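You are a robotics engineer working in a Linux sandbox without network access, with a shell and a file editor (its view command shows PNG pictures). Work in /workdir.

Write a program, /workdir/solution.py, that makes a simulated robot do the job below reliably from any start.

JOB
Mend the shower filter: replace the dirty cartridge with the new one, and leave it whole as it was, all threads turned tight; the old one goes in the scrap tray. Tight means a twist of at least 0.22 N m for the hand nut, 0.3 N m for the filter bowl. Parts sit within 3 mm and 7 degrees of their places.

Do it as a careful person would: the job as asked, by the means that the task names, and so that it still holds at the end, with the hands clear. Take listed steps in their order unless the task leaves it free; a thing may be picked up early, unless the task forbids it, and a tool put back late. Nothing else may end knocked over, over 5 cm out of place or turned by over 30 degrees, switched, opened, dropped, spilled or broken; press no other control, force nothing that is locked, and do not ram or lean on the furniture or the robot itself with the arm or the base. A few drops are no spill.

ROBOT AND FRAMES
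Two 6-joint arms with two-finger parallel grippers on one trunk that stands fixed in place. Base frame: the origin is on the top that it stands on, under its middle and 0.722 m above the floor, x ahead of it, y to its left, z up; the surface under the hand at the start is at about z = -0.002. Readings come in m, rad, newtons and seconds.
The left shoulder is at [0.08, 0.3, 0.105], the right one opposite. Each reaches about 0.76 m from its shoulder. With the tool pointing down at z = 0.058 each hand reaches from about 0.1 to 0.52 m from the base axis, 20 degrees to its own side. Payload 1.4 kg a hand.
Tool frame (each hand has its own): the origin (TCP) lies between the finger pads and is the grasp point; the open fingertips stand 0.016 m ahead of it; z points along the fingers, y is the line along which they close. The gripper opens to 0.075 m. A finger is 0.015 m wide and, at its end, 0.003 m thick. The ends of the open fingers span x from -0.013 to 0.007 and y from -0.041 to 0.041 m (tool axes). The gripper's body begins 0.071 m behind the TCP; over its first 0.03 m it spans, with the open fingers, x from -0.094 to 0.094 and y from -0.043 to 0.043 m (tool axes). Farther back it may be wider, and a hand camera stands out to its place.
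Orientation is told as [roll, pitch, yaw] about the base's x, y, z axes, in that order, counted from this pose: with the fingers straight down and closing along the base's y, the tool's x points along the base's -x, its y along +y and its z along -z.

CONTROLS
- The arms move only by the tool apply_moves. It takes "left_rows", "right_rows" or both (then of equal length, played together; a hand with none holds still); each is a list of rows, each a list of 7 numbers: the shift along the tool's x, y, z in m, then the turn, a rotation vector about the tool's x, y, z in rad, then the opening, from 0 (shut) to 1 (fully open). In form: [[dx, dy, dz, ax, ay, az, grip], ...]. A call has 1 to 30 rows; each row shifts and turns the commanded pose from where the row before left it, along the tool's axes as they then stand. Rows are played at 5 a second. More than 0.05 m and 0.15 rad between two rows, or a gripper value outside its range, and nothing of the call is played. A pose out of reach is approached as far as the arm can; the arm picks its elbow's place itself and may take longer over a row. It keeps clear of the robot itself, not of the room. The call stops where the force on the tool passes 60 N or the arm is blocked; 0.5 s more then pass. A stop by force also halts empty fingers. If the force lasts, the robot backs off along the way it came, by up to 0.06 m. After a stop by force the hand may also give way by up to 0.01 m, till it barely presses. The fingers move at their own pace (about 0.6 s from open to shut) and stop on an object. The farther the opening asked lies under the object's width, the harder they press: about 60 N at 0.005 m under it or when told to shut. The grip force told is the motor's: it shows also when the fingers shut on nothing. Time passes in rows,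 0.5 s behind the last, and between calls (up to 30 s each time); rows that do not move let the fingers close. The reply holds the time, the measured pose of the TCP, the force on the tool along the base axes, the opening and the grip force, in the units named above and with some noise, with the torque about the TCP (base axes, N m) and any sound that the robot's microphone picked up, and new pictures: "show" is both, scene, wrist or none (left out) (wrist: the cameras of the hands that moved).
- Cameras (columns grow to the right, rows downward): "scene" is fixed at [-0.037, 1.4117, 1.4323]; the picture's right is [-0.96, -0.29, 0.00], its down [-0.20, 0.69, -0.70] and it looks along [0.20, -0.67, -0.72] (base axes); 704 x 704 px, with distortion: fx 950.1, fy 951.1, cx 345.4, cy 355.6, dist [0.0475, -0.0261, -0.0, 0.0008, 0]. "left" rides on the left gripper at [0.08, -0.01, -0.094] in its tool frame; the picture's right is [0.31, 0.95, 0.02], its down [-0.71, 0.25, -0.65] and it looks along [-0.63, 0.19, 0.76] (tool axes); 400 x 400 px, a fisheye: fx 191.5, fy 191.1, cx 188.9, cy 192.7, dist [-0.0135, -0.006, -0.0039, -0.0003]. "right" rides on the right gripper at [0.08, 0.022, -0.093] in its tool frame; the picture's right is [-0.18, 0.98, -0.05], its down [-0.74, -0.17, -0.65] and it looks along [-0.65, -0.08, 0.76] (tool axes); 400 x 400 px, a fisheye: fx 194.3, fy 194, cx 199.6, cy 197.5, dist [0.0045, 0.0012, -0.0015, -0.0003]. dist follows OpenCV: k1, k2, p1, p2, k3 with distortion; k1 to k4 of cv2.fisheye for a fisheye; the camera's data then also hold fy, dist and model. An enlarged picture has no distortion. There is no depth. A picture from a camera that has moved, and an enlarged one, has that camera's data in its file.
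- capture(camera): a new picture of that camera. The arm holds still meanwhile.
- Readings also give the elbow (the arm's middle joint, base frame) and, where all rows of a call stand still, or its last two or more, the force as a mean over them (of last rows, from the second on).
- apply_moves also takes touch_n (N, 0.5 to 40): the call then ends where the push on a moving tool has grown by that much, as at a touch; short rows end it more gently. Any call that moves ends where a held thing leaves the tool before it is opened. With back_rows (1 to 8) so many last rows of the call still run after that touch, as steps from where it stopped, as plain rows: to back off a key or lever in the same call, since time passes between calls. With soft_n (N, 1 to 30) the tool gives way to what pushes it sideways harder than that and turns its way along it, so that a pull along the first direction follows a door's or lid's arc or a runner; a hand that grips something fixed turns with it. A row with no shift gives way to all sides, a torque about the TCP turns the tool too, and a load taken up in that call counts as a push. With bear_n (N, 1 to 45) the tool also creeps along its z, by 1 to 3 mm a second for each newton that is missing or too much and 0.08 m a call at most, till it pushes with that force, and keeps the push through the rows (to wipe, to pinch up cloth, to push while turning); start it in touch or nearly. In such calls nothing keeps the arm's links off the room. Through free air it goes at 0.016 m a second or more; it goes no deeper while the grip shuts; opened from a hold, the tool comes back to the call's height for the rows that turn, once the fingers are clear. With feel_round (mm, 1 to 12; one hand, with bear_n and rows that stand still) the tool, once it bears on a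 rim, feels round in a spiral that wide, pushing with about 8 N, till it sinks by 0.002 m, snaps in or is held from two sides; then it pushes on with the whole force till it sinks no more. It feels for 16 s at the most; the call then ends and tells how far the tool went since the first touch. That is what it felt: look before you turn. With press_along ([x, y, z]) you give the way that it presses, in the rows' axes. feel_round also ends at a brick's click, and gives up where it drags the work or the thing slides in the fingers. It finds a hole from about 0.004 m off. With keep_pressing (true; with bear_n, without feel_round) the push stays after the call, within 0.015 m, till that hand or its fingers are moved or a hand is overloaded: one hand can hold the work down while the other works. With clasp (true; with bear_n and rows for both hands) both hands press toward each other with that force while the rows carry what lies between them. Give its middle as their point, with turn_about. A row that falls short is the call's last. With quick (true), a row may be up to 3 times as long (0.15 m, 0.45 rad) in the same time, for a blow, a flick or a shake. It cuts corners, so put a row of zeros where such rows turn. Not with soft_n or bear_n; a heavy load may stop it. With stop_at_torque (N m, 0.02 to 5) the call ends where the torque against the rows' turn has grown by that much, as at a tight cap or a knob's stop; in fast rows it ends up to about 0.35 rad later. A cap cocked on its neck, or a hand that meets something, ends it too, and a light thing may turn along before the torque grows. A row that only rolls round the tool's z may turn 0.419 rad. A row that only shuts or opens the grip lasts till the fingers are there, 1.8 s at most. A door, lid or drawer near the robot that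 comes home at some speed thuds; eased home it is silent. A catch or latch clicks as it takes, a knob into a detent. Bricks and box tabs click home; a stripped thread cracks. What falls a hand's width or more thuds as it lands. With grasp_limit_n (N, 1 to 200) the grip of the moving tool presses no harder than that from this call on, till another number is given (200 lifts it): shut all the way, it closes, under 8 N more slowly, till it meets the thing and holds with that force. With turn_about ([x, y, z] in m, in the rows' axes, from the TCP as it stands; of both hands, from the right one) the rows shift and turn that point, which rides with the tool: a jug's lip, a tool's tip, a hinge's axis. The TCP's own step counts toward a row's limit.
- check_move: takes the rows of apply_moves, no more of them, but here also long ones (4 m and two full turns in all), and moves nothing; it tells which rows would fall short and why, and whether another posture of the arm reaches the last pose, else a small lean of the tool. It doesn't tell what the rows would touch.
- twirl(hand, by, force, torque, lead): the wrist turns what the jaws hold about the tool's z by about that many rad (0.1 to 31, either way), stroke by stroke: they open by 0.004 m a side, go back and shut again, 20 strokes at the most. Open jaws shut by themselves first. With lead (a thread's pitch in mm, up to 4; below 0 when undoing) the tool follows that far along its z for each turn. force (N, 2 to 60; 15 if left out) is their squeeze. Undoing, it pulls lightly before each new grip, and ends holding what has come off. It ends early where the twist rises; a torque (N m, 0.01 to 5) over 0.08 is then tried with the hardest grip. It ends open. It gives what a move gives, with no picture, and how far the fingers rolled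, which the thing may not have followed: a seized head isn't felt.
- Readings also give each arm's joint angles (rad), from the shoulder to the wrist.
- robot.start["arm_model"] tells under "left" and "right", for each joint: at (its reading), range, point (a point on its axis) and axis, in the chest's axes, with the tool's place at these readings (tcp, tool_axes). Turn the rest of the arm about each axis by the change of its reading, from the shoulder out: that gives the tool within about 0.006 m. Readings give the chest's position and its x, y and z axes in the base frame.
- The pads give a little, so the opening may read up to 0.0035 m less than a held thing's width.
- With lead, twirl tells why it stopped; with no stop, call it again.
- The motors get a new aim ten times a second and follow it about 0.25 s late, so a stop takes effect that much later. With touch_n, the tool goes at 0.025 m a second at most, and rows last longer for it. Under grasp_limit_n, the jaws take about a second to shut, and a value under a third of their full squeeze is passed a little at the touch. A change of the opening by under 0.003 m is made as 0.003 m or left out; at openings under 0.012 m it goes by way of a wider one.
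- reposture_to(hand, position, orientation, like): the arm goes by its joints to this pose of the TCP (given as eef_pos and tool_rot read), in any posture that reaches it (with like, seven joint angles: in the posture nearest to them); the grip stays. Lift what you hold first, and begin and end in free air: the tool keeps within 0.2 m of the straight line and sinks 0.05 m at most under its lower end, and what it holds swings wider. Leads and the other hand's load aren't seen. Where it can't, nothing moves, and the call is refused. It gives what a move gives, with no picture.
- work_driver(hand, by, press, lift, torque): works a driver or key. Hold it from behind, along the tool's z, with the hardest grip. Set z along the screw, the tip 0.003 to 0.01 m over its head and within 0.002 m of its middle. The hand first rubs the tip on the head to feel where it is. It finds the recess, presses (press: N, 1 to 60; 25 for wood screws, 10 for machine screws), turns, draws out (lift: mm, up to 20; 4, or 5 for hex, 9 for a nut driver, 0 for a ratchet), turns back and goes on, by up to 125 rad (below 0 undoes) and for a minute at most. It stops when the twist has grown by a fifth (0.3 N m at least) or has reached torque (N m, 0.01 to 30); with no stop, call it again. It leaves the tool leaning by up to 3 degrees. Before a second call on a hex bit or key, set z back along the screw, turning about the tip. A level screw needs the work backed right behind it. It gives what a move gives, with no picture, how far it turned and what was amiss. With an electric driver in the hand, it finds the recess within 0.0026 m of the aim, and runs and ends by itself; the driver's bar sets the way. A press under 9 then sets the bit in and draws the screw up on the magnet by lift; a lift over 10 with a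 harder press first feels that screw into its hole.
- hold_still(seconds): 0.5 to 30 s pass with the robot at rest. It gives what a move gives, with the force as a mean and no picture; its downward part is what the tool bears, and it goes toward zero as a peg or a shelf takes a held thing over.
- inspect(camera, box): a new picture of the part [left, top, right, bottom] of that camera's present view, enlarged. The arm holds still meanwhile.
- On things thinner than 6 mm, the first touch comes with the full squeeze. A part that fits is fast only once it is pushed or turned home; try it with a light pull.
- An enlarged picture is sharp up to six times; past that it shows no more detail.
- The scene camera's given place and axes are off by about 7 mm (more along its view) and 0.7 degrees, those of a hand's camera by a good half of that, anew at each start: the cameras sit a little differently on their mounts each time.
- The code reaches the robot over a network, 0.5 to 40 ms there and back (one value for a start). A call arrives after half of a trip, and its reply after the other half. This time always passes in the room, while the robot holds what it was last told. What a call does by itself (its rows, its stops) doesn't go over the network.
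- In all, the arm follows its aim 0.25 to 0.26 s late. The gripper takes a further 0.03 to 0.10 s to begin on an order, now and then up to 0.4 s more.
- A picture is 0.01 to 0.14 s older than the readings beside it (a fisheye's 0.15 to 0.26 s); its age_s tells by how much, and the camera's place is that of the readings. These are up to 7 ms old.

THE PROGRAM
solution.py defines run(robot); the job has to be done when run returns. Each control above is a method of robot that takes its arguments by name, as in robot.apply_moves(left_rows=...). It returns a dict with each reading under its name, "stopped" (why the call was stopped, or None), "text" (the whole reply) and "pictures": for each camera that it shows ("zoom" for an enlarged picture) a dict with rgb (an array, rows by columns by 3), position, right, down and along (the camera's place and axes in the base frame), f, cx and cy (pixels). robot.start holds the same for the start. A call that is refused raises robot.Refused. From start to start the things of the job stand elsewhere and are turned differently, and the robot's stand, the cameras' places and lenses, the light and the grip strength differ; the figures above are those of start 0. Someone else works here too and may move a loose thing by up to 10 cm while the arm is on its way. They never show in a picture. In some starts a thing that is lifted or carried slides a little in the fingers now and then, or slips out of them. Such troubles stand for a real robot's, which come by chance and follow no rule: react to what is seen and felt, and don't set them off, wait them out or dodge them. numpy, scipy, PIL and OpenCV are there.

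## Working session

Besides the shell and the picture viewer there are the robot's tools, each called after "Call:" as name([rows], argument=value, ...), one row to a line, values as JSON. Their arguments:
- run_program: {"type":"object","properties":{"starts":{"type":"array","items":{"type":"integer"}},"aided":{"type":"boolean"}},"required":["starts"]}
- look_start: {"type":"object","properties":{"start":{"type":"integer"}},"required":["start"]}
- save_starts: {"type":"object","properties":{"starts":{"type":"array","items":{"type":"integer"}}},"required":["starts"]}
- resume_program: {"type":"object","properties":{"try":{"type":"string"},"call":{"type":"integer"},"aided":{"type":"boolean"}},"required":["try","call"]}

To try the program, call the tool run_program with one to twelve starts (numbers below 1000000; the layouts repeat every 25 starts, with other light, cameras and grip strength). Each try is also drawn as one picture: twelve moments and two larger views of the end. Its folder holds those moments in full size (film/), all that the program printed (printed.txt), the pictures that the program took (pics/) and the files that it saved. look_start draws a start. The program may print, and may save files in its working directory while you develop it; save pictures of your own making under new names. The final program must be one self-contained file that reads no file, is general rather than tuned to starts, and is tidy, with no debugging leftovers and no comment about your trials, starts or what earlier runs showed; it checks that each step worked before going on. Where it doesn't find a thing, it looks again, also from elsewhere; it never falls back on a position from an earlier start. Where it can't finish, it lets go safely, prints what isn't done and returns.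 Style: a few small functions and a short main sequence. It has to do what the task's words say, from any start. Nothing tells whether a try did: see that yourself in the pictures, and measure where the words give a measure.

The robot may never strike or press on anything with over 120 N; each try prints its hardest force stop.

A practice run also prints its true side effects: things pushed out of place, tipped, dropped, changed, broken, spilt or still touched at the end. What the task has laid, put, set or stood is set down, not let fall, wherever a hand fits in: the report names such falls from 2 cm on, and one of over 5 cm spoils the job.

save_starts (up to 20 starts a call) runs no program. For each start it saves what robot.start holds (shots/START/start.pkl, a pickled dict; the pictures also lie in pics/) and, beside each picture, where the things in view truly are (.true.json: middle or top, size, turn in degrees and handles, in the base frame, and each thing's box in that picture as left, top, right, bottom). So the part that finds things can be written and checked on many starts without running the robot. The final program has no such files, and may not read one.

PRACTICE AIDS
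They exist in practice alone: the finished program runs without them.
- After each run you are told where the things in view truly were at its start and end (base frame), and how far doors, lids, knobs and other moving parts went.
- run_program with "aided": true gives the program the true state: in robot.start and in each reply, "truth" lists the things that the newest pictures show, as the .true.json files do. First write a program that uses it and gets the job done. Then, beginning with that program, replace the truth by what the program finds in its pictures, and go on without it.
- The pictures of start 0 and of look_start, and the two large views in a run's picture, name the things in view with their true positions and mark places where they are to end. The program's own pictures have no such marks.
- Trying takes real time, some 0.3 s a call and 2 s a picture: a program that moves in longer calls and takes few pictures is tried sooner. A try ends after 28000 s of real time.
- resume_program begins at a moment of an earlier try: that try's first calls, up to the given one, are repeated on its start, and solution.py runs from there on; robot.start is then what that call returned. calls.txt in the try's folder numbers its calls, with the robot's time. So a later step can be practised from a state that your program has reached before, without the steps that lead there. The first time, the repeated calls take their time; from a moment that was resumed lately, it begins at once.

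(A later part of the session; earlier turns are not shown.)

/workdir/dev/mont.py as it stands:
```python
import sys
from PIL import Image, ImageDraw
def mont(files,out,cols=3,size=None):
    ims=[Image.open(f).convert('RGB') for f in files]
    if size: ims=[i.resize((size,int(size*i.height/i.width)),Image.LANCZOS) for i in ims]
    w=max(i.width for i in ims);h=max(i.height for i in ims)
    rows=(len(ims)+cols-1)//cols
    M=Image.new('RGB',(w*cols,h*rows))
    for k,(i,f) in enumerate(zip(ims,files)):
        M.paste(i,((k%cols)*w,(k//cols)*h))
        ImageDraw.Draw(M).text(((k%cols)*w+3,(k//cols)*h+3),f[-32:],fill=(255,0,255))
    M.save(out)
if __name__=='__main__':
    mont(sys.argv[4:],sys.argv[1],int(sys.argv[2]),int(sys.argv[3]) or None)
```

View /workdir/dev/m1.png

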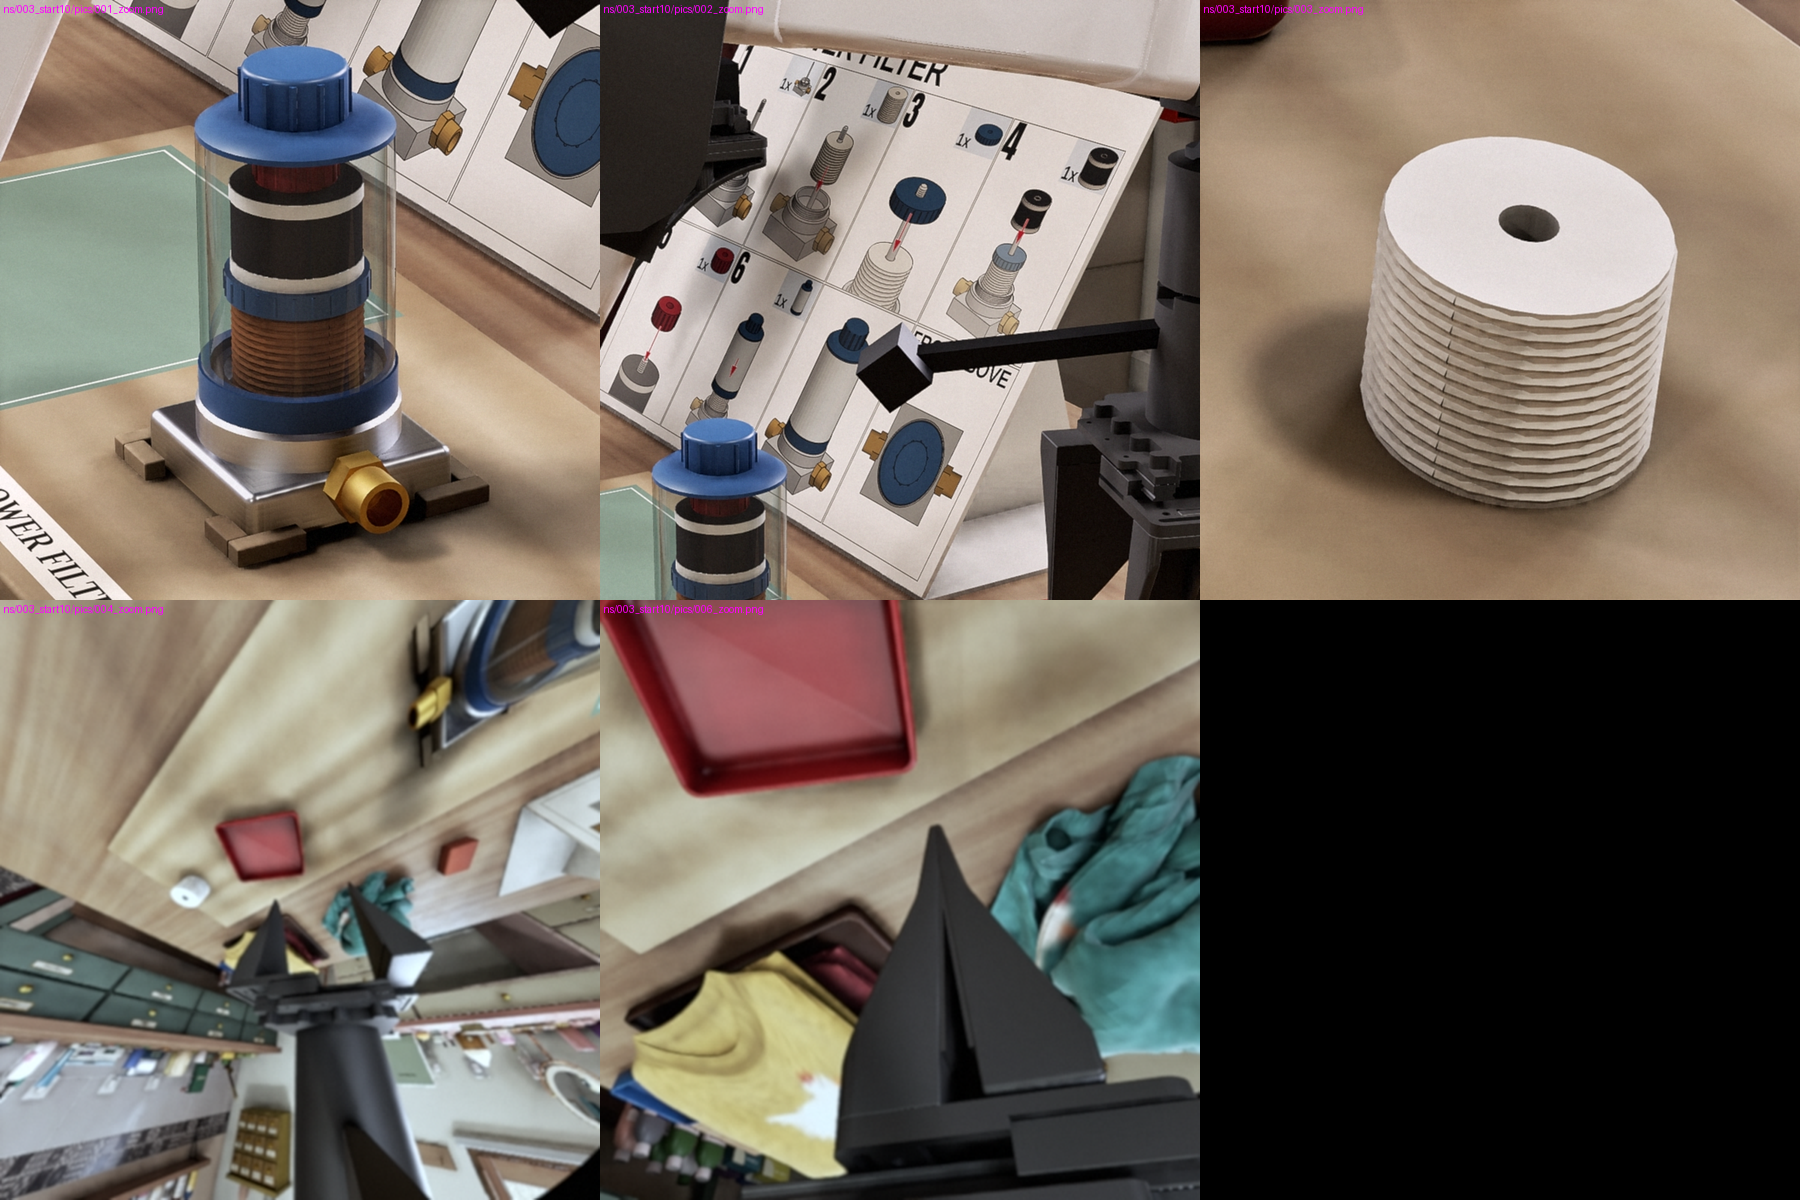

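```bash
cd /workdir
cat > dev/lib0.py <<'E'
import numpy as np, pickle, time
from scipy.spatial.transform import Rotation as Rot
DOWN=np.diag([-1.,1,-1])
def rpy2R(rpy): return Rot.from_euler('xyz',rpy).as_matrix()@DOWN
def rv(v): return Rot.from_rotvec(v).as_matrix()
def lg(R): return Rot.from_matrix(R).as_rotvec()
class Log:
    def __init__(s,robot): s.r=robot; s.log=[('start',{},robot.start)]; s.start=robot.start; s.Refused=robot.Refused
    def __getattr__(s,n):
        def f(**k):
            o=getattr(s.r,n)(**k); s.log.append((n,k,o)); return o
        return f
    def note(s,**k): s.log.append(('note',k,{}))
    def save(s): pickle.dump(s.log,open('log.pkl','wb'))
class Arm:
    def __init__(s,robot,side):
        s.robot=robot; s.side=side; s.take(robot.start); s.cp=s.p.copy(); s.cR=s.R.copy(); s.grip=1.
        s.base=np.array([0.06,0.3 if side=='left' else -0.3,0])
    def take(s,r):
        s.r=r; s.p=np.array(r[s.side+'_eef_pos']); s.R=rpy2R(r[s.side+'_tool_rot']); s.q=np.array(r[s.side+'_joint angles']); s.F=np.array(r[s.side+'_ft_force']); s.T=np.array(r[s.side+'_ft_torque']); s.w=r[s.side+'_gripper_width']
    def ori(s,p,tilt=0,yaw=0,roll=0):
        d=np.array(p)-s.base; a=np.arctan2(d[1],d[0])
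        return rv([0,0,a+yaw])@rv([0,-tilt,0])@rv([0,0,roll])@DOWN
    def go(s,p,R=None,step=0.025,astep=0.12,hold=0,**k):
        p=np.array(p,float); R=s.cR if R is None else R
        w=lg(s.cR.T@R); n=max(1,int(np.ceil(max(np.linalg.norm(p-s.cp)/step,np.linalg.norm(w)/astep))))
        rows=[]; Rc=s.cR
        for i in range(n):
            rows.append([*(Rc.T@(p-s.cp)/n),*(w/n),s.grip]); Rc=Rc@rv(w/n)
        rows+=[[0]*6+[s.grip]]*hold
        rows=[[float(x) for x in r] for r in rows]
        for i in range(0,len(rows),30):
            r=s.robot.apply_moves(**{s.side+'_rows':rows[i:i+30]},**k); s.take(r)
            if r['stopped']: print('STOP',r['stopped']); break
        s.cp=p; s.cR=R
        return r
    def rep(s,t=''):
        print(t,'cmd',s.cp.round(4),'err mm',((s.p-s.cp)*1e3).round(1),'deg',np.degrees(lg(s.R@s.cR.T)).round(2),'F',s.F,'T',s.T,'q',s.q,'w',s.w)
E
cat > solution.py <<'E'
import sys; sys.path.insert(0,'/workdir/dev')
from lib0 import *
np.set_printoptions(suppress=True,linewidth=250)
def run(robot):
    robot=Log(robot); a=Arm(robot,'left')
    T={t['name']:t for t in robot.start['truth']}
    c=np.array(T['filter bowl']['centre'])
    try:
        a.go(a.cp); a.rep('zero'); a.go(a.cp); a.rep('zero'); a.go(a.cp); a.rep('zero')
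        p=a.cp+[0,0.03,0.04]; a.go(p,a.ori(p,0.25)); a.rep('up')
        p=a.cp+[0,0.0,0.06]; a.go(p,a.ori(p,0.5)); a.rep('up')
        for dp,t,y,ro in [((0,0,.21),.5,0,0),((0,0,.25),.8,0,0),((0,0,.21),.6,.6,0),((0,0,.21),.6,-.6,0),((0,0,.21),.5,0,.9),((0,0,.21),.5,0,-.9),((0,0,.21),.5,0,0),((0,-.15,.21),.5,0,0),((0,0,.21),.5,0,0),((0,.2,.21),.5,0,0),((0,.2,.08),.5,0,0),((0,.2,.08),0,0,0),((0,.2,.08),0,0,1.2),((0,.2,.08),0,0,0),((0,.2,.21),.5,0,0),((0,0,.21),.5,0,0)]:
            p=np.array([c[0],c[1],0])+dp
            a.go(p,a.ori(p,t,y,ro),hold=2,show='wrist'); a.rep('pose')
        p0=a.cp.copy()
        for ax in range(3):
            for d in [1,2,3,4,6,8,6,4,2,0,-2,-4,-6,-8,0]:
                p=p0.copy(); p[ax]+=d*1e-3
                a.go(p,hold=2,show='wrist' if abs(d) in (8,0) else 'none'); print(ax,d,((a.p-p0)*1e3).round(1),np.degrees(lg(a.R@a.cR.T)).round(2),a.F)
    finally: robot.save()
E
```

```text
(no output)
```

Call:
run_program(starts=[0], aided=true)

```text
start 0: the program ran to its end; ended at 96 s after 66 calls; force stops 0; side effects: none; picture: runs/004_start0/film.png
truly, at the start (base frame, m): new cartridge middle [0.188, -0.256, 0.017], turned -16.0 degrees; spacer disc middle [0.328, 0.218, 0.08], turned -98.0 degrees; carbon block middle [0.328, 0.218, 0.099], turned -98.0 degrees; filter bowl middle [0.328, 0.218, 0.098], turned 92.0 degrees; dirty cartridge middle [0.328, 0.218, 0.058], turned -98.0 degrees; scrap tray top [0.339, 0.01, 0.013], turned 38.0 degrees; filter head middle [0.328, 0.218, 0.066], turned -101.0 degrees; folded yellow t-shirt middle [0.521, -0.239, 0.034], turned 81.0 degrees; blue dish middle [0.43, -0.41, 0.006], turned 72.0 degrees; folded red t-shirt middle [0.512, -0.23, 0.013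], turned 78.0 degrees; linen tray middle [0.515, -0.235, 0.004], turned 79.0 degrees; cedar block middle [0.527, 0.19, 0.009], turned 69.0 degrees; service board middle [0.314, 0.146, 0.007], turned -101.0 degrees; filter leaflet middle [0.617, 0.476, 0.13], turned -105.0 degrees; scrap tray middle [0.339, 0.01, 0.019], turned 38.0 degrees; teal t-shirt middle [0.542, 0.022, 0.03], its own corners (two of the hem, then the upper outer ends) [[0.62, 0.017, -0.001], [0.558, 0.011, -0.001], [0.536, 0.115, -0.001], [0.593, -0.059, -0.001]], the middle of its top edge [0.471, 0.072, 0.004], 20% lying open
truly, at the end (base frame, m): new cartridge middle [0.188, -0.256, 0.017], turned -16.0 degrees; spacer disc middle [0.328, 0.218, 0.08], turned -98.0 degrees; carbon block middle [0.328, 0.218, 0.099], turned -98.0 degrees; filter bowl middle [0.328, 0.218, 0.098], turned 92.0 degrees; dirty cartridge middle [0.328, 0.218, 0.058], turned -98.0 degrees; scrap tray top [0.339, 0.01, 0.013], turned 38.0 degrees; folded yellow t-shirt middle [0.521, -0.239, 0.034], turned 81.0 degrees; blue dish middle [0.43, -0.41, 0.006], turned 72.0 degrees; folded red t-shirt middle [0.512, -0.23, 0.013], turned 78.0 degrees; linen tray middle [0.515, -0.235, 0.004], turned 79.0 degrees; filter head middle [0.328, 0.218, 0.066], turned -101.0 degrees; service board middle [0.314, 0.146, 0.007], turned -101.0 degrees; cedar block middle [0.527, 0.19, 0.009], turned 69.0 degrees; scrap tray middle [0.339, 0.01, 0.019], turned 38.0 degrees; teal t-shirt middle [0.542, 0.022, 0.03], its own corners (two of the hem, then the upper outer ends) [[0.62, 0.017, -0.001], [0.558, 0.011, -0.001], [0.536, 0.115, -0.001], [0.593, -0.059, -0.001]], the middle of its top edge [0.471, 0.072, 0.004], 20%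 lying open; filter leaflet middle [0.617, 0.476, 0.13], turned -105.0 degrees
.3  1.7 -1.8] [-0.01  0.66 -0.4 ] [-1.2 -0.2 -2.3]
0 3 [-2.3  1.7 -1.8] [-0.01  0.66 -0.4 ] [-1.4  0.9 -2.1]
0 4 [-0.6  1.4 -1.9] [ 0.04  0.65 -0.26] [-1.7  1.  -1.7]
0 6 [ 1.4  0.6 -3. ] [ 0.07  0.76 -0.26] [-1.7  1.1 -1.2]
0 8 [ 3.5  0.3 -1.9] [-0.01  0.66 -0.28] [-1.8 -0.1 -2. ]
0 6 [ 3.4  0.2 -1.9] [-0.01  0.66 -0.28] [-0.9  0.1 -1. ]
0 4 [ 3.3 -0.1 -1.9] [ 0.06  0.7  -0.37] [ 0.7 -0.1  0.8]
0 2 [ 3.   0.  -1.4] [ 0.01  0.54 -0.37] [ 0.8 -0.1  1.5]
0 0 [ 2.  -0.2  0.4] [-0.18  0.11 -0.4 ] [1.8 0.8 0.6]
0 -2 [ 0.9 -0.3  1.5] [-0.18 -0.06 -0.49] [ 2.4 -0.3  0.8]
0 -4 [-1.6 -0.1  0.1] [-0.21  0.   -0.52] [ 1.7 -0.6  2. ]
0 -6 [-3.2 -0.6  0.4] [-0.19 -0.12 -0.49] [1.3 0.  0.9]
0 -8 [-4.9 -0.7  0.9] [-0.23 -0.23 -0.49] [0.5 1.8 1.9]
0 0 [-3.2 -0.2 -2.1] [-0.01  0.48 -0.26] [-2.   0.4 -2. ]
1 1 [-3.1 -0.1 -2.1] [-0.01  0.48 -0.26] [-1.8  0.2 -1.3]
1 2 [-2.8  1.3 -2.1] [ 0.04  0.47 -0.17] [-1.7  0.4 -1.9]
1 3 [-2.3  2.5 -2.1] [0.13 0.44 0.05] [-1.8 -0.4 -1.2]
1 4 [-1.8  4.4 -2.3] [0.23 0.41 0.11] [-1.2 -0.4 -1.1]
1 6 [-1.4  5.6 -2. ] [0.26 0.34 0.08] [ 0.2 -0.4 -0.6]
1 8 [-1.   7.2 -2.2] [0.36 0.31 0.13] [ 0.4 -0.3 -0.4]
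1 6 [-1.1  7.  -2.2] [0.38 0.36 0.07] [-0.3 -0.4 -0.1]
1 4 [-1.5  6.2 -2. ] [ 0.38  0.36 -0.04] [-0.3  1.3  0.2]
1 2 [-1.7  4.4 -2.1] [ 0.28  0.39 -0.32] [-1.2  1.1 -1.9]
1 0 [-2.9  0.6 -2.2] [ 0.04  0.47 -0.46] [-1.8  1.1 -1.7]
1 -2 [-3.2 -0.2 -2.4] [ 0.04  0.47 -0.46] [-1.6  1.3 -2.5]
1 -4 [-3.5 -2.5 -2.8] [ 0.06  0.52 -0.46] [-1.2  1.3 -2.2]
1 -6 [-3.  -4.7 -2.3] [ 0.04  0.47 -0.46] [-1.7  1.6 -1.7]
1 -8 [-3.1 -6.1 -2.5] [-0.02  0.61 -0.57] [-1.1  1.1 -1.4]
1 0 [-1.4 -0.3 -2.4] [ 0.26  0.52 -0.01] [ 0.4 -0.5  0.1]
2 1 [-1.4 -0.3 -2.3] [ 0.26  0.52 -0.01] [ 0.2  0.1 -0.6]
2 2 [-1.   0.4 -2.5] [0.36 0.49 0.05] [ 0.1 -0.8 -0.1]
2 3 [-0.8  0.4 -1.7] [0.33 0.38 0.05] [ 0.   0.  -1.6]
2 4 [-0.3  1.1  1.3] [0.26 0.16 0.11] [-0.4 -0.2 -1.1]
2 6 [-0.6  0.7  3.1] [ 0.16  0.01 -0.04] [-0.1  0.5 -1.4]
2 8 [-0.8  1.3  5.5] [ 0.16  0.01 -0.04] [-1.1 -0.7 -2.3]
2 6 [-0.9  0.9  5.4] [ 0.16  0.01 -0.04] [-0.2 -0.5 -1.3]
2 4 [-0.9  0.8  5.4] [ 0.16  0.01 -0.04] [0.5 0.  1. ]
2 2 [-0.8  0.6  4.1] [ 0.16  0.01 -0.09] [ 1.1 -0.9  1.2]
2 0 [-0.7  0.8  0.7] [0.26 0.16 0.05] [ 1.4 -0.9  1.7]
2 -2 [-0.1  0.7 -1.8] [0.29 0.27 0.05] [ 1.4 -1.   0.6]
2 -4 [-0.1  1.  -4.7] [0.33 0.38 0.05] [1.2 0.3 1.2]
2 -6 [ 0.5  0.4 -6.6] [0.33 0.38 0.05] [ 2.1 -0.7  1.6]
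2 -8 [-0.3  0.6 -8.4] [0.33 0.38 0.05] [ 1.6 -1.   2.4]
2 0 [-0.9  0.9 -3.3] [0.21 0.17 0.02] [-1.6  0.2 -0.9]
```

```bash
cd /workdir && head -23 runs/004_start0/printed.txt | sed 's/  */ /g' | cut -c1-200; python3 dev/mont.py dev/m1.png 4 0 $(ls runs/004_start0/pics/*left.png | sed -n 2,17p)
```

```text
zero cmd [0.3954 0.2957 0.1299] err mm [0. 0.1 0. ] deg [0. 0. 0.] F [ 0.9 -0.2 -0.2] T [-0.03 0.02 0.01] q [0.009 0.433 0. 1.278 1.44 1.566 0.012] w 0.075
zero cmd [0.3954 0.2957 0.1299] err mm [0. 0.1 0. ] deg [0. 0. 0.] F [0.5 0.2 0.8] T [0.01 0. 0. ] q [0.009 0.433 0. 1.278 1.44 1.566 0.012] w 0.075
zero cmd [0.3954 0.2957 0.1299] err mm [0. 0.1 0. ] deg [0. 0. 0.] F [0. 0.1 0. ] T [-0.02 0.02 0. ] q [0.009 0.433 0. 1.278 1.44 1.566 0.012] w 0.075
up cmd [0.3954 0.3257 0.1699] err mm [ 1.4 -2.8 -0.5] deg [-0.47 1. -0.12] F [ 0.9 -1.3 0. ] T [-0.03 -0.01 0.03] q [-0.072 0.222 0. 1.386 1.302 1.566 0.005] w 0.075
up cmd [0.3954 0.3257 0.2299] err mm [ 0.6 -1.8 -1.5] deg [-0.46 0.71 -0.02] F [-0.3 0. -0.4] T [0. 0.01 0. ] q [-0.075 0.033 0. 1.403 1.218 1.564 0.005] w 0.075
pose cmd [0.328 0.218 0.21 ] err mm [ 1. -0.7 1. ] deg [-0.16 0.17 -0.29] F [1.6 1. 1.7] T [ 0.01 0.04 -0.05] q [ 0.295 -0.206 0. 1.695 1.155 1.564 -0.005] w 0.075
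pose cmd [0.328 0.218 0.25 ] err mm [-0.8 -0.7 0.3] deg [-0.18 0.36 -0.29] F [ 0.8 -0.6 1.3] T [-0.04 0.07 -0.01] q [ 0.297 -0.431 0. 1.812 0.965 1.564 0. ] w 0.075
pose cmd [0.328 0.218 0.21 ] err mm [-0.5 0.5 -1.6] deg [-0.42 -0.07 -0.47] F [-1.4 1.6 -1.9] T [ 0. -0.02 -0.01] q [ 0.429 -0.234 0. 1.745 1.154 1.95 0.634] w 0.075
pose cmd [0.328 0.218 0.21 ] err mm [-0.9 0.3 -1. ] deg [0.13 0.11 0.51] F [-2. -0.8 -1.7] T [ 0.07 -0.02 0.05] q [ 0.161 -0.232 0. 1.74 1.162 1.189 -0.634] w 0.075
pose cmd [0.328 0.218 0.21 ] err mm [ 1.5 -1. 0.1] deg [-0.28 -0.32 -0.56] F [-0.5 0.3 -0.2] T [-0.02 0.01 -0.07] q [ 0.143 -0.262 0. 1.775 1.127 1.489 0.757] w 0.075
pose cmd [0.328 0.218 0.21 ] err mm [ 0.6 -0.4 0. ] deg [-0.65 0.44 0.57] F [2.5 0.3 1.9] T [-0.02 0.05 0.02] q [ 0.442 -0.258 0. 1.768 1.14 1.632 -0.757] w 0.075
pose cmd [0.328 0.218 0.21 ] err mm [-1.2 1.6 -1.8] deg [ 0.65 0.04 -0.76] F [-2.2 0.5 -2.6] T [ 0.03 -0.04 -0.03] q [ 0.298 -0.216 0. 1.714 1.148 1.576 -0.016] w 0.075
pose cmd [0.328 0.068 0.21 ] err mm [-3.2 2. -1.9] deg [0.03 0.27 0.58] F [-1.2 1.8 -3.6] T [-0.01 -0.02 0.01] q [0.716 0.051 0. 1.471 1.124 1.574 0.012] w 0.075
pose cmd [0.328 0.218 0.21 ] err mm [ 3.9 -1.1 0.2] deg [ 0.05 -0.19 0.17] F [ 1.2 -1.5 1.7] T [ 0.03 -0.02 0.03] q [ 0.3 -0.201 0. 1.696 1.143 1.576 0.003] w 0.075
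pose cmd [0.328 0.418 0.21 ] err mm [-3.3 -2.2 -2.2] deg [-0.14 0.57 -0.1 ] F [-1.5 -0.9 -2. ] T [-0.02 -0.01 0.02] q [-0.41 -0.175 0. 1.682 1.145 1.574 0.002] w 0.075
pose cmd [0.328 0.418 0.08 ] err mm [ 0.3 -0.8 4.9] deg [ 0.28 -0.38 -0.22] F [0. 1.3 0.7] T [ 0.03 -0.04 -0.04] q [-0.41 -0.204 0. 2.203 0.634 1.573 0. ] w 0.075
pose cmd [0.328 0.418 0.08 ] err mm [-2.3 -1.2 0.7] deg [ 0.22 -0.22 0.01] F [-2.3 -1. -0.7] T [ 0.02 -0.03 0. ] q [-0.414 0.244 0. 1.726 1.166 1.573 0.002] w 0.075
pose cmd [0.328 0.418 0.08 ] err mm [-0.2 0.4 -1.6] deg [-0.01 0.17 -0.39] F [ 2.6 0.5 -0.1] T [ 0.01 -0.05 -0.03] q [-0.546 0.171 0. 1.826 1.148 1.573 1.061] w 0.075
pose cmd [0.328 0.418 0.08 ] err mm [-2.5 0.6 -0.1] deg [ 0.17 -0.11 0.76] F [-2.8 0.1 -0.9] T [0.02 0. 0.01] q [-0.421 0.248 0. 1.724 1.166 1.573 0.009] w 0.075
pose cmd [0.328 0.418 0.21 ] err mm [-0.4 -0.6 -6.3] deg [-0.58 1.31 0.13] F [-0.9 -0.5 -2. ] T [ 0. -0.02 0.01] q [-0.414 -0.154 0. 1.677 1.143 1.573 0.003] w 0.075
pose cmd [0.328 0.218 0.21 ] err mm [-3.6 2.4 -1.4] deg [-0.01 0.48 -0.26] F [-1.6 1.4 -2.4] T [-0.02 0.02 -0.04] q [ 0.288 -0.223 0. 1.717 1.155 1.56 -0.012] w 0.075
0 1 [-3.6 1.6 -2.4] [-0.01 0.66 -0.51] [-1.7 1.1 -2.3]
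0 2 [-2.3 1.7 -1.8] [-0.01 0.66 -0.4 ] [-1.2 -0.2 -2.3]
```

View /workdir/dev/m1.png

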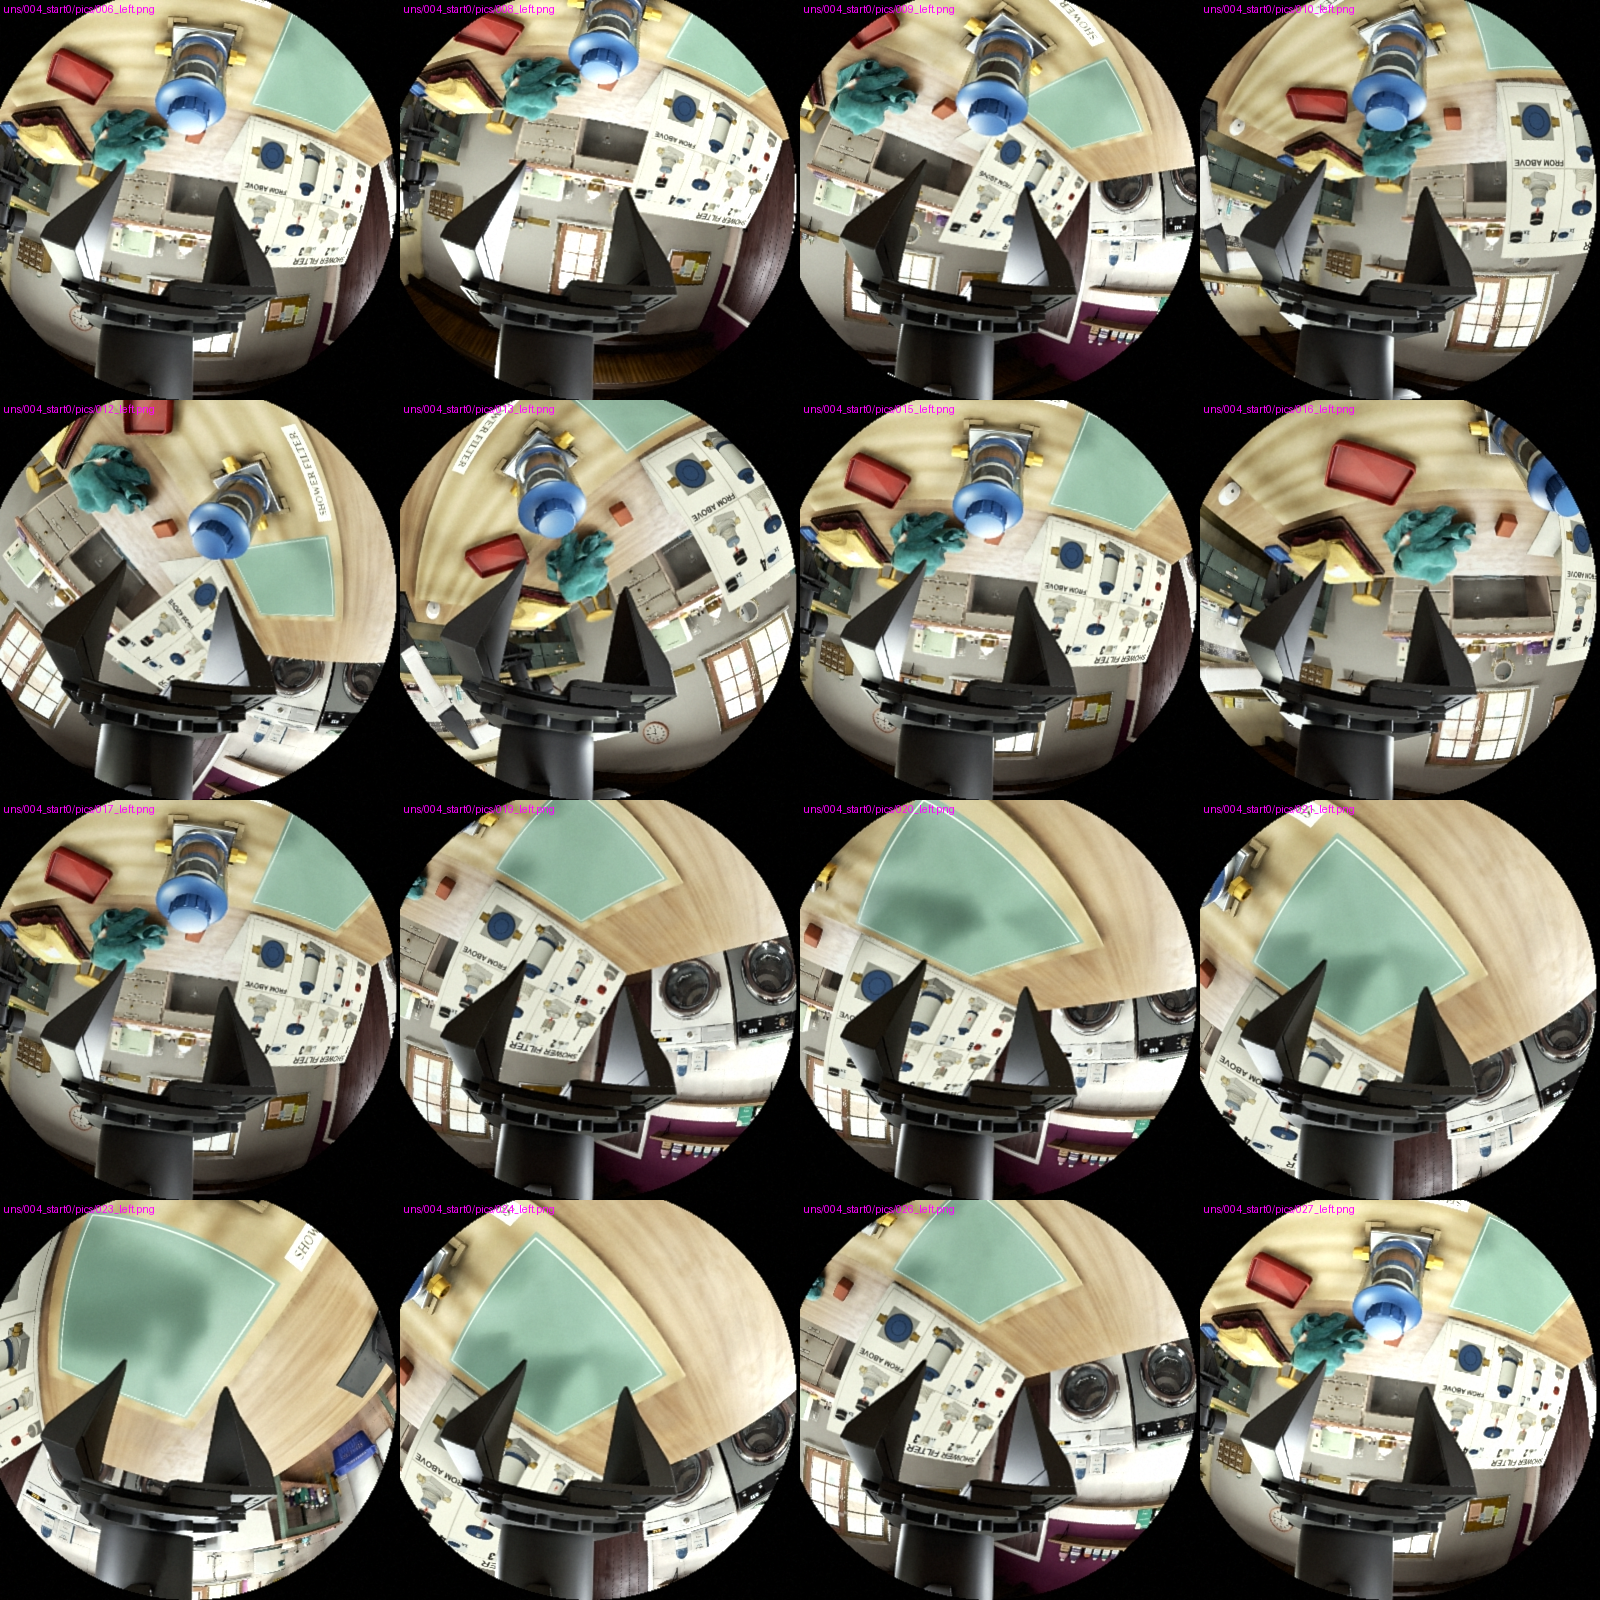

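```bash
cd /workdir
cat > dev/ba0.py <<'E'
import sys; sys.path.insert(0,'/workdir/dev')
from lib0 import *
import cv2
from scipy.optimize import least_squares
from scipy.sparse import lil_matrix
np.set_printoptions(suppress=True,linewidth=200,precision=4)
def rays(pic,uv):
    uv=np.asarray(uv,float); x=(uv[:,0]-pic['cx'])/pic['f']; y=(uv[:,1]-pic['cy'])/pic.get('fy',pic['f'])
    td=np.hypot(x,y)+1e-12; t=td.copy(); k=pic['dist']
    for _ in range(8): t=td/(1+k[0]*t**2+k[1]*t**4+k[2]*t**6+k[3]*t**8)
    return np.c_[np.sin(t)*x/td,np.sin(t)*y/td,np.cos(t)]
def camR(p): 
    u,_,v=np.linalg.svd(np.c_[p['right'],p['down'],p['along']]); return u@v
def fk(m,q):
    R=np.eye(3); t=np.zeros(3); ax=[];pt=[]
    for i in range(7):
        a=np.array(m['axis'][i]); 
        if not a.any(): continue
        a=a/np.linalg.norm(a); P=np.array(m['point'][i])+[0,0,0.105]
        ax.append(R@a); pt.append(R@P+t)
        Ri=rv(a*(q[i]-m['at'][i])); t=R@(P-Ri@P)+t; R=R@Ri
    return R@(np.array(m['tcp'])+[0,0,.105])+t, R@np.array(m['tool_axes']).T, np.array(ax), np.array(pt)
def load(run,side):
    L=pickle.load(open(f'/workdir/runs/{run}/log.pkl','rb'))
    return L[0][2],[o for n,k,o in L if side in o.get('pictures',{}) and side+'_eef_pos' in o]
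def tracks(V,side):
    P=[v['pictures'][side] for v in V]
    G=np.array([cv2.cvtColor(p['rgb'],cv2.COLOR_RGB2GRAY) for p in P])
    mask=(np.median(G,0)>70)|(G.std(0)>35); mask=cv2.erode(mask.astype(np.uint8),np.ones((5,5)))
    sift=cv2.SIFT_create(contrastThreshold=0.02,enable_precise_upscale=True); F=[]
    for p,g in zip(P,G):
        kp,d=sift.detectAndCompute(g,mask); uv=np.array([k.pt for k in kp]); F.append((uv,rays(p,uv+0.5),d))
    par={}
    def find(a):
        while par.setdefault(a,a)!=a: a=par[a]
        return a
    bf=cv2.BFMatcher()
    for i in range(len(P)):
        for j in range(i):
            m=[a for a,b in bf.knnMatch(F[i][2],F[j][2],2) if a.distance<0.7*b.distance]
            if len(m)<12: continue
            qi=np.array([a.queryIdx for a in m]); ti=np.array([a.trainIdx for a in m])
            a=F[i][1][qi]; b=F[j][1][ti]
            E,inl=cv2.findEssentialMat(a[:,:2]/a[:,2:],b[:,:2]/b[:,2:],np.eye(3),cv2.RANSAC,0.999,0.006)
            for x,y in zip(qi[inl[:,0]>0],ti[inl[:,0]>0]): par[find((i,x))]=find((j,y))
    T={}
    for k in list(par): T.setdefault(find(k),[]).append(k)
    T=[t for t in T.values() if len(t)>=3 and len({i for i,_ in t})==len(t) and np.ptp([F[i][0][k] for i,k in t],axis=0).max()>25]
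    ci=np.array([i for t in T for i,_ in t]); pi=np.array([n for n,t in enumerate(T) for _ in t]); r=np.array([F[i][1][k] for t in T for i,k in t])
    return P,ci,pi,r
def skew(v):
    S=np.zeros(v.shape[:-1]+(3,3)); S[...,0,1]=-v[...,2];S[...,0,2]=v[...,1];S[...,1,2]=-v[...,0]; return S-np.swapaxes(S,-1,-2)
def ba(P,ci,pi,r):
    C0=np.array([p['position'] for p in P]); R0=np.array([camR(p) for p in P]); C=C0.copy(); R=R0.copy(); n=len(P); m=pi.max()+1
    first=np.unique(pi,return_index=True)[1]
    A=C0[ci[first]]; D=np.einsum('nij,nj->ni',R0[ci[first]],r[first]); rho=np.full(m,2.)
    for it in range(60):
        v=D[pi]+rho[pi,None]*(A[pi]-C[ci]); L=np.linalg.norm(v,axis=1); u=v/L[:,None]
        w=np.einsum('nij,nj->ni',R[ci],r); e=u-w; en=np.linalg.norm(e,axis=1)
        sc=max(0.002,0.05*0.8**it); W=1/(1+(en/sc)**2)/0.0015**2
        Pu=(np.eye(3)-u[:,:,None]*u[:,None,:])/L[:,None,None]
        b1=np.cross(D,[0.3,0.2,1]); b1/=np.linalg.norm(b1,axis=1)[:,None]; b2=np.cross(D,b1)
        Jp=Pu@np.stack([b1[pi],b2[pi],A[pi]-C[ci]],2); Jc=np.concatenate([-Pu*rho[pi,None,None],skew(w)],2)
        Hpp=np.zeros((m,3,3)); np.add.at(Hpp,pi,W[:,None,None]*Jp.transpose(0,2,1)@Jp); Hpp+=np.diag([1,1,.1]); gp=np.zeros((m,3)); np.add.at(gp,pi,W[:,None]*np.einsum('nij,ni->nj',Jp,e))
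        Hcc=np.zeros((n,6,6)); np.add.at(Hcc,ci,W[:,None,None]*Jc.transpose(0,2,1)@Jc); gc=np.zeros((n,6)); np.add.at(gc,ci,W[:,None]*np.einsum('nij,ni->nj',Jc,e))
        pw=np.array([1/0.01**2]*3+[1/0.1**2]*3); Hcc+=np.diag(pw); gc+=pw*np.c_[C-C0,lg(R@R0.transpose(0,2,1))]
        Hcp=np.zeros((n,6,m,3)); Hcp[ci,:,pi,:]=W[:,None,None]*Jc.transpose(0,2,1)@Jp; Hcp=Hcp.reshape(6*n,m,3)
        Hi=np.linalg.inv(Hpp); Y=np.einsum('amj,mjk->amk',Hcp,Hi).reshape(6*n,-1)
        from scipy.linalg import block_diag
        S=block_diag(*Hcc)-Y@Hcp.reshape(6*n,-1).T
        dc=-np.linalg.solve(S+np.eye(6*n)*1e5*0.8**it,gc.ravel()-Y@gp.ravel()); dp=-np.einsum('mjk,mk->mj',Hi,gp+np.einsum('amj,a->mj',Hcp,dc))
        dc=dc.reshape(n,6); C=C+dc[:,:3]; R=rv(dc[:,3:])@R; D=D+b1*dp[:,:1]+b2*dp[:,1:2]; D/=np.linalg.norm(D,axis=1)[:,None]; rho=np.clip(rho+dp[:,2],0.05,12)
    print('pts',m,'obs',len(pi),'median px',np.median(en)*191)
    return C,R,A+D/rho[:,None],C0,R0
if __name__=='__main__':
    side=sys.argv[2]; S,V=load(sys.argv[1],side); t=time.time()
    P,ci,pi,r=tracks(V,side); print(time.time()-t)
    C,R,X,C0,R0=ba(P,ci,pi,r); print(time.time()-t)
    pickle.dump((C,R,X,C0,R0,ci,pi,r),open(f'/workdir/runs/{sys.argv[1]}/ba.pkl','wb'))
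    m=S['arm_model'][side]
    for i,v in enumerate(V):
        p=np.array(v[side+'_eef_pos']); dR=R[i]@R0[i].T; pt=C[i]+dR@(p-C0[i]); pf,Rf,ax,po=fk(m,v[side+'_joint angles'])
        J=np.r_[np.cross(ax,p-po).T,ax.T]; Rt=rpy2R(v[side+'_tool_rot'])
        print(i,(ci==i).sum(),'dp',((pt-p)*1e3).round(1),'drot',np.degrees(lg(dR)).round(2),'dq',np.degrees(np.linalg.solve(J,np.r_[pt-p,lg(dR)])).round(2),'fk',((pf-p)*1e3).round(1))
E
python3 dev/ba0.py 004_start0 left | sed 's/  */ /g'
```

```text
8.035261631011963
pts 810 obs 7148 median px 0.2127359749090138
8.965795993804932
0 98 dp [-1.6 -0.4 -0.8] drot [-1.73 -0.47 -2.44] dq [-0.4 -0.91 1.41 -0.98 -1.7 -2.86] fk [0.1 0. 0.1]
1 351 dp [ 3. -1.1 2.3] drot [ 0.8 -1.18 -1.55] dq [ 0.55 -0. -0.28 -0.61 0.5 -1.41] fk [-0.1 0.1 0.1]
2 379 dp [2.3 0.1 2.1] drot [ 2.15 -1.58 -0.43] dq [ 1.53 -0.17 0.1 -0.81 2.56 -1.03] fk [ 0.1 -0.2 0.1]
3 175 dp [ 1.2 -7.1 2. ] drot [ 0.87 0.74 -1.33] dq [ 1.54 1.72 -2.01 1.31 0.53 -0.04] fk [0.4 0.1 0.1]
4 147 dp [5.9 1.7 1.9] drot [ 0.68 -3.21 -1.33] dq [-0.06 -1.09 1.05 -2.31 0.43 -1.91] fk [-0.1 0.1 0. ]
5 151 dp [ 2. -6. 3.3] drot [ 0.88 -1.26 -1.86] dq [ 1.74 0.15 -0.7 -0.52 0.86 -0.61] fk [0.2 0.1 0.5]
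6 155 dp [6.1 0.5 4.4] drot [ 0.6 -1.33 -1.45] dq [-0.3 0.22 -0.66 -0.63 0.15 -2.07] fk [-0.2 0.1 0. ]
7 342 dp [ 2.7 -2.2 2.7] drot [ 0.92 -1.24 -1.77] dq [ 0.89 -0. -0.34 -0.58 0.67 -1.36] fk [0.4 0.1 0. ]
8 83 dp [14.3 -1.9 4.8] drot [ 0.11 -2.06 -1.36] dq [-0.87 1.51 -2.28 -0.73 0.2 -2.65] fk [-0.1 -0.2 0.1]
9 343 dp [ 3.1 -2.3 2.7] drot [ 0.9 -1.19 -1.7 ] dq [ 0.84 0.12 -0.44 -0.56 0.65 -1.33] fk [ 0.1 -0.2 0.2]
10 185 dp [-10.8 -2.4 -3.1] drot [ 1.24 0.9 -1.81] dq [ 0.24 -2.17 2.39 0.1 0.58 -2.08] fk [ 0. -0.2 -0.1]
11 79 dp [-12.4 -4.7 -4.1] drot [ 1.36 0.85 -1.6 ] dq [ 0.64 -2.67 2.97 -0.07 0.92 -1.61] fk [ 0.2 -0. 0.2]
12 66 dp [-10.8 -5.9 -3.9] drot [-1.2 -0.34 -2.55] dq [-0.11 -2.34 3.85 -1.35 -1.25 -2.66] fk [-0.2 0.3 -0. ]
13 47 dp [ -4. -10.6 2.5] drot [-0.77 1.53 -2.55] dq [ 1.53 -0.1 -0.33 2.13 0.14 -1.02] fk [ 0.2 -0. -0.2]
14 73 dp [-10.6 -5. -4.1] drot [-1.22 -0.33 -2.17] dq [-0.3 -2.21 3.75 -1.36 -1.25 -2.47] fk [-0.3 0.2 0.1]
15 162 dp [-11.5 -1.3 -3.1] drot [ 1.12 0.93 -1.6 ] dq [-0.07 -2.15 2.4 0.14 0.48 -2.13] fk [-0.2 0.5 0. ]
16 327 dp [ 2.6 -1.3 2.4] drot [ 0.79 -1.25 -1.53] dq [ 0.65 -0.14 -0.16 -0.66 0.56 -1.3 ] fk [ 0. 0. -0.]
17 323 dp [ 3. -1.9 2.5] drot [ 0.8 -1.22 -1.74] dq [ 0.72 0. -0.3 -0.63 0.5 -1.43] fk [0.3 0.2 0.2]
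18 336 dp [ 3. -1.1 2.5] drot [ 0.8 -1.21 -1.55] dq [ 0.56 -0.01 -0.29 -0.61 0.5 -1.4 ] fk [0.2 0.3 0.7]
19 324 dp [ 3.3 -1.7 2.6] drot [ 0.81 -1.25 -1.5 ] dq [ 0.7 0.05 -0.35 -0.65 0.61 -1.26] fk [0.1 0.2 0.2]
20 342 dp [ 2.6 -2.6 2.6] drot [ 0.78 -1.24 -1.76] dq [ 0.91 -0.03 -0.3 -0.62 0.57 -1.27] fk [0. 0.4 0.1]
21 338 dp [ 2.4 -2.4 2.5] drot [ 0.91 -1.18 -1.74] dq [ 0.96 -0.05 -0.28 -0.56 0.68 -1.25] fk [-0. 0.3 0.2]
22 322 dp [ 3. -1.4 2.5] drot [ 0.81 -1.23 -1.55] dq [ 0.64 -0.02 -0.3 -0.61 0.57 -1.34] fk [-0.2 -0.1 0.2]
23 313 dp [ 3.4 -1.6 2.7] drot [ 0.73 -1.21 -1.56] dq [ 0.6 0.11 -0.43 -0.6 0.49 -1.35] fk [-0.2 0.3 -0.2]
24 340 dp [ 2.7 -2.6 2.3] drot [ 0.84 -1.17 -1.76] dq [ 0.9 0.04 -0.3 -0.61 0.62 -1.29] fk [-0.2 -0.2 -0.3]
25 351 dp [ 2.7 -2.2 2.5] drot [ 0.89 -1.22 -1.71] dq [ 0.87 -0.01 -0.29 -0.61 0.66 -1.31] fk [-0.3 0.3 -0.1]
26 361 dp [ 3.1 -2. 2.4] drot [ 0.86 -1.2 -1.63] dq [ 0.79 0.05 -0.32 -0.63 0.64 -1.3 ] fk [ 0.2 0.1 -0. ]
27 303 dp [ 2.6 -2.1 2.4] drot [ 0.86 -1.22 -1.63] dq [ 0.85 -0.06 -0.24 -0.62 0.67 -1.24] fk [0.2 0.1 0.1]
28 332 dp [ 2.8 -2. 2.2] drot [ 0.88 -1.23 -1.63] dq [ 0.83 -0.04 -0.21 -0.68 0.68 -1.27] fk [0.2 0. 0.4]
```

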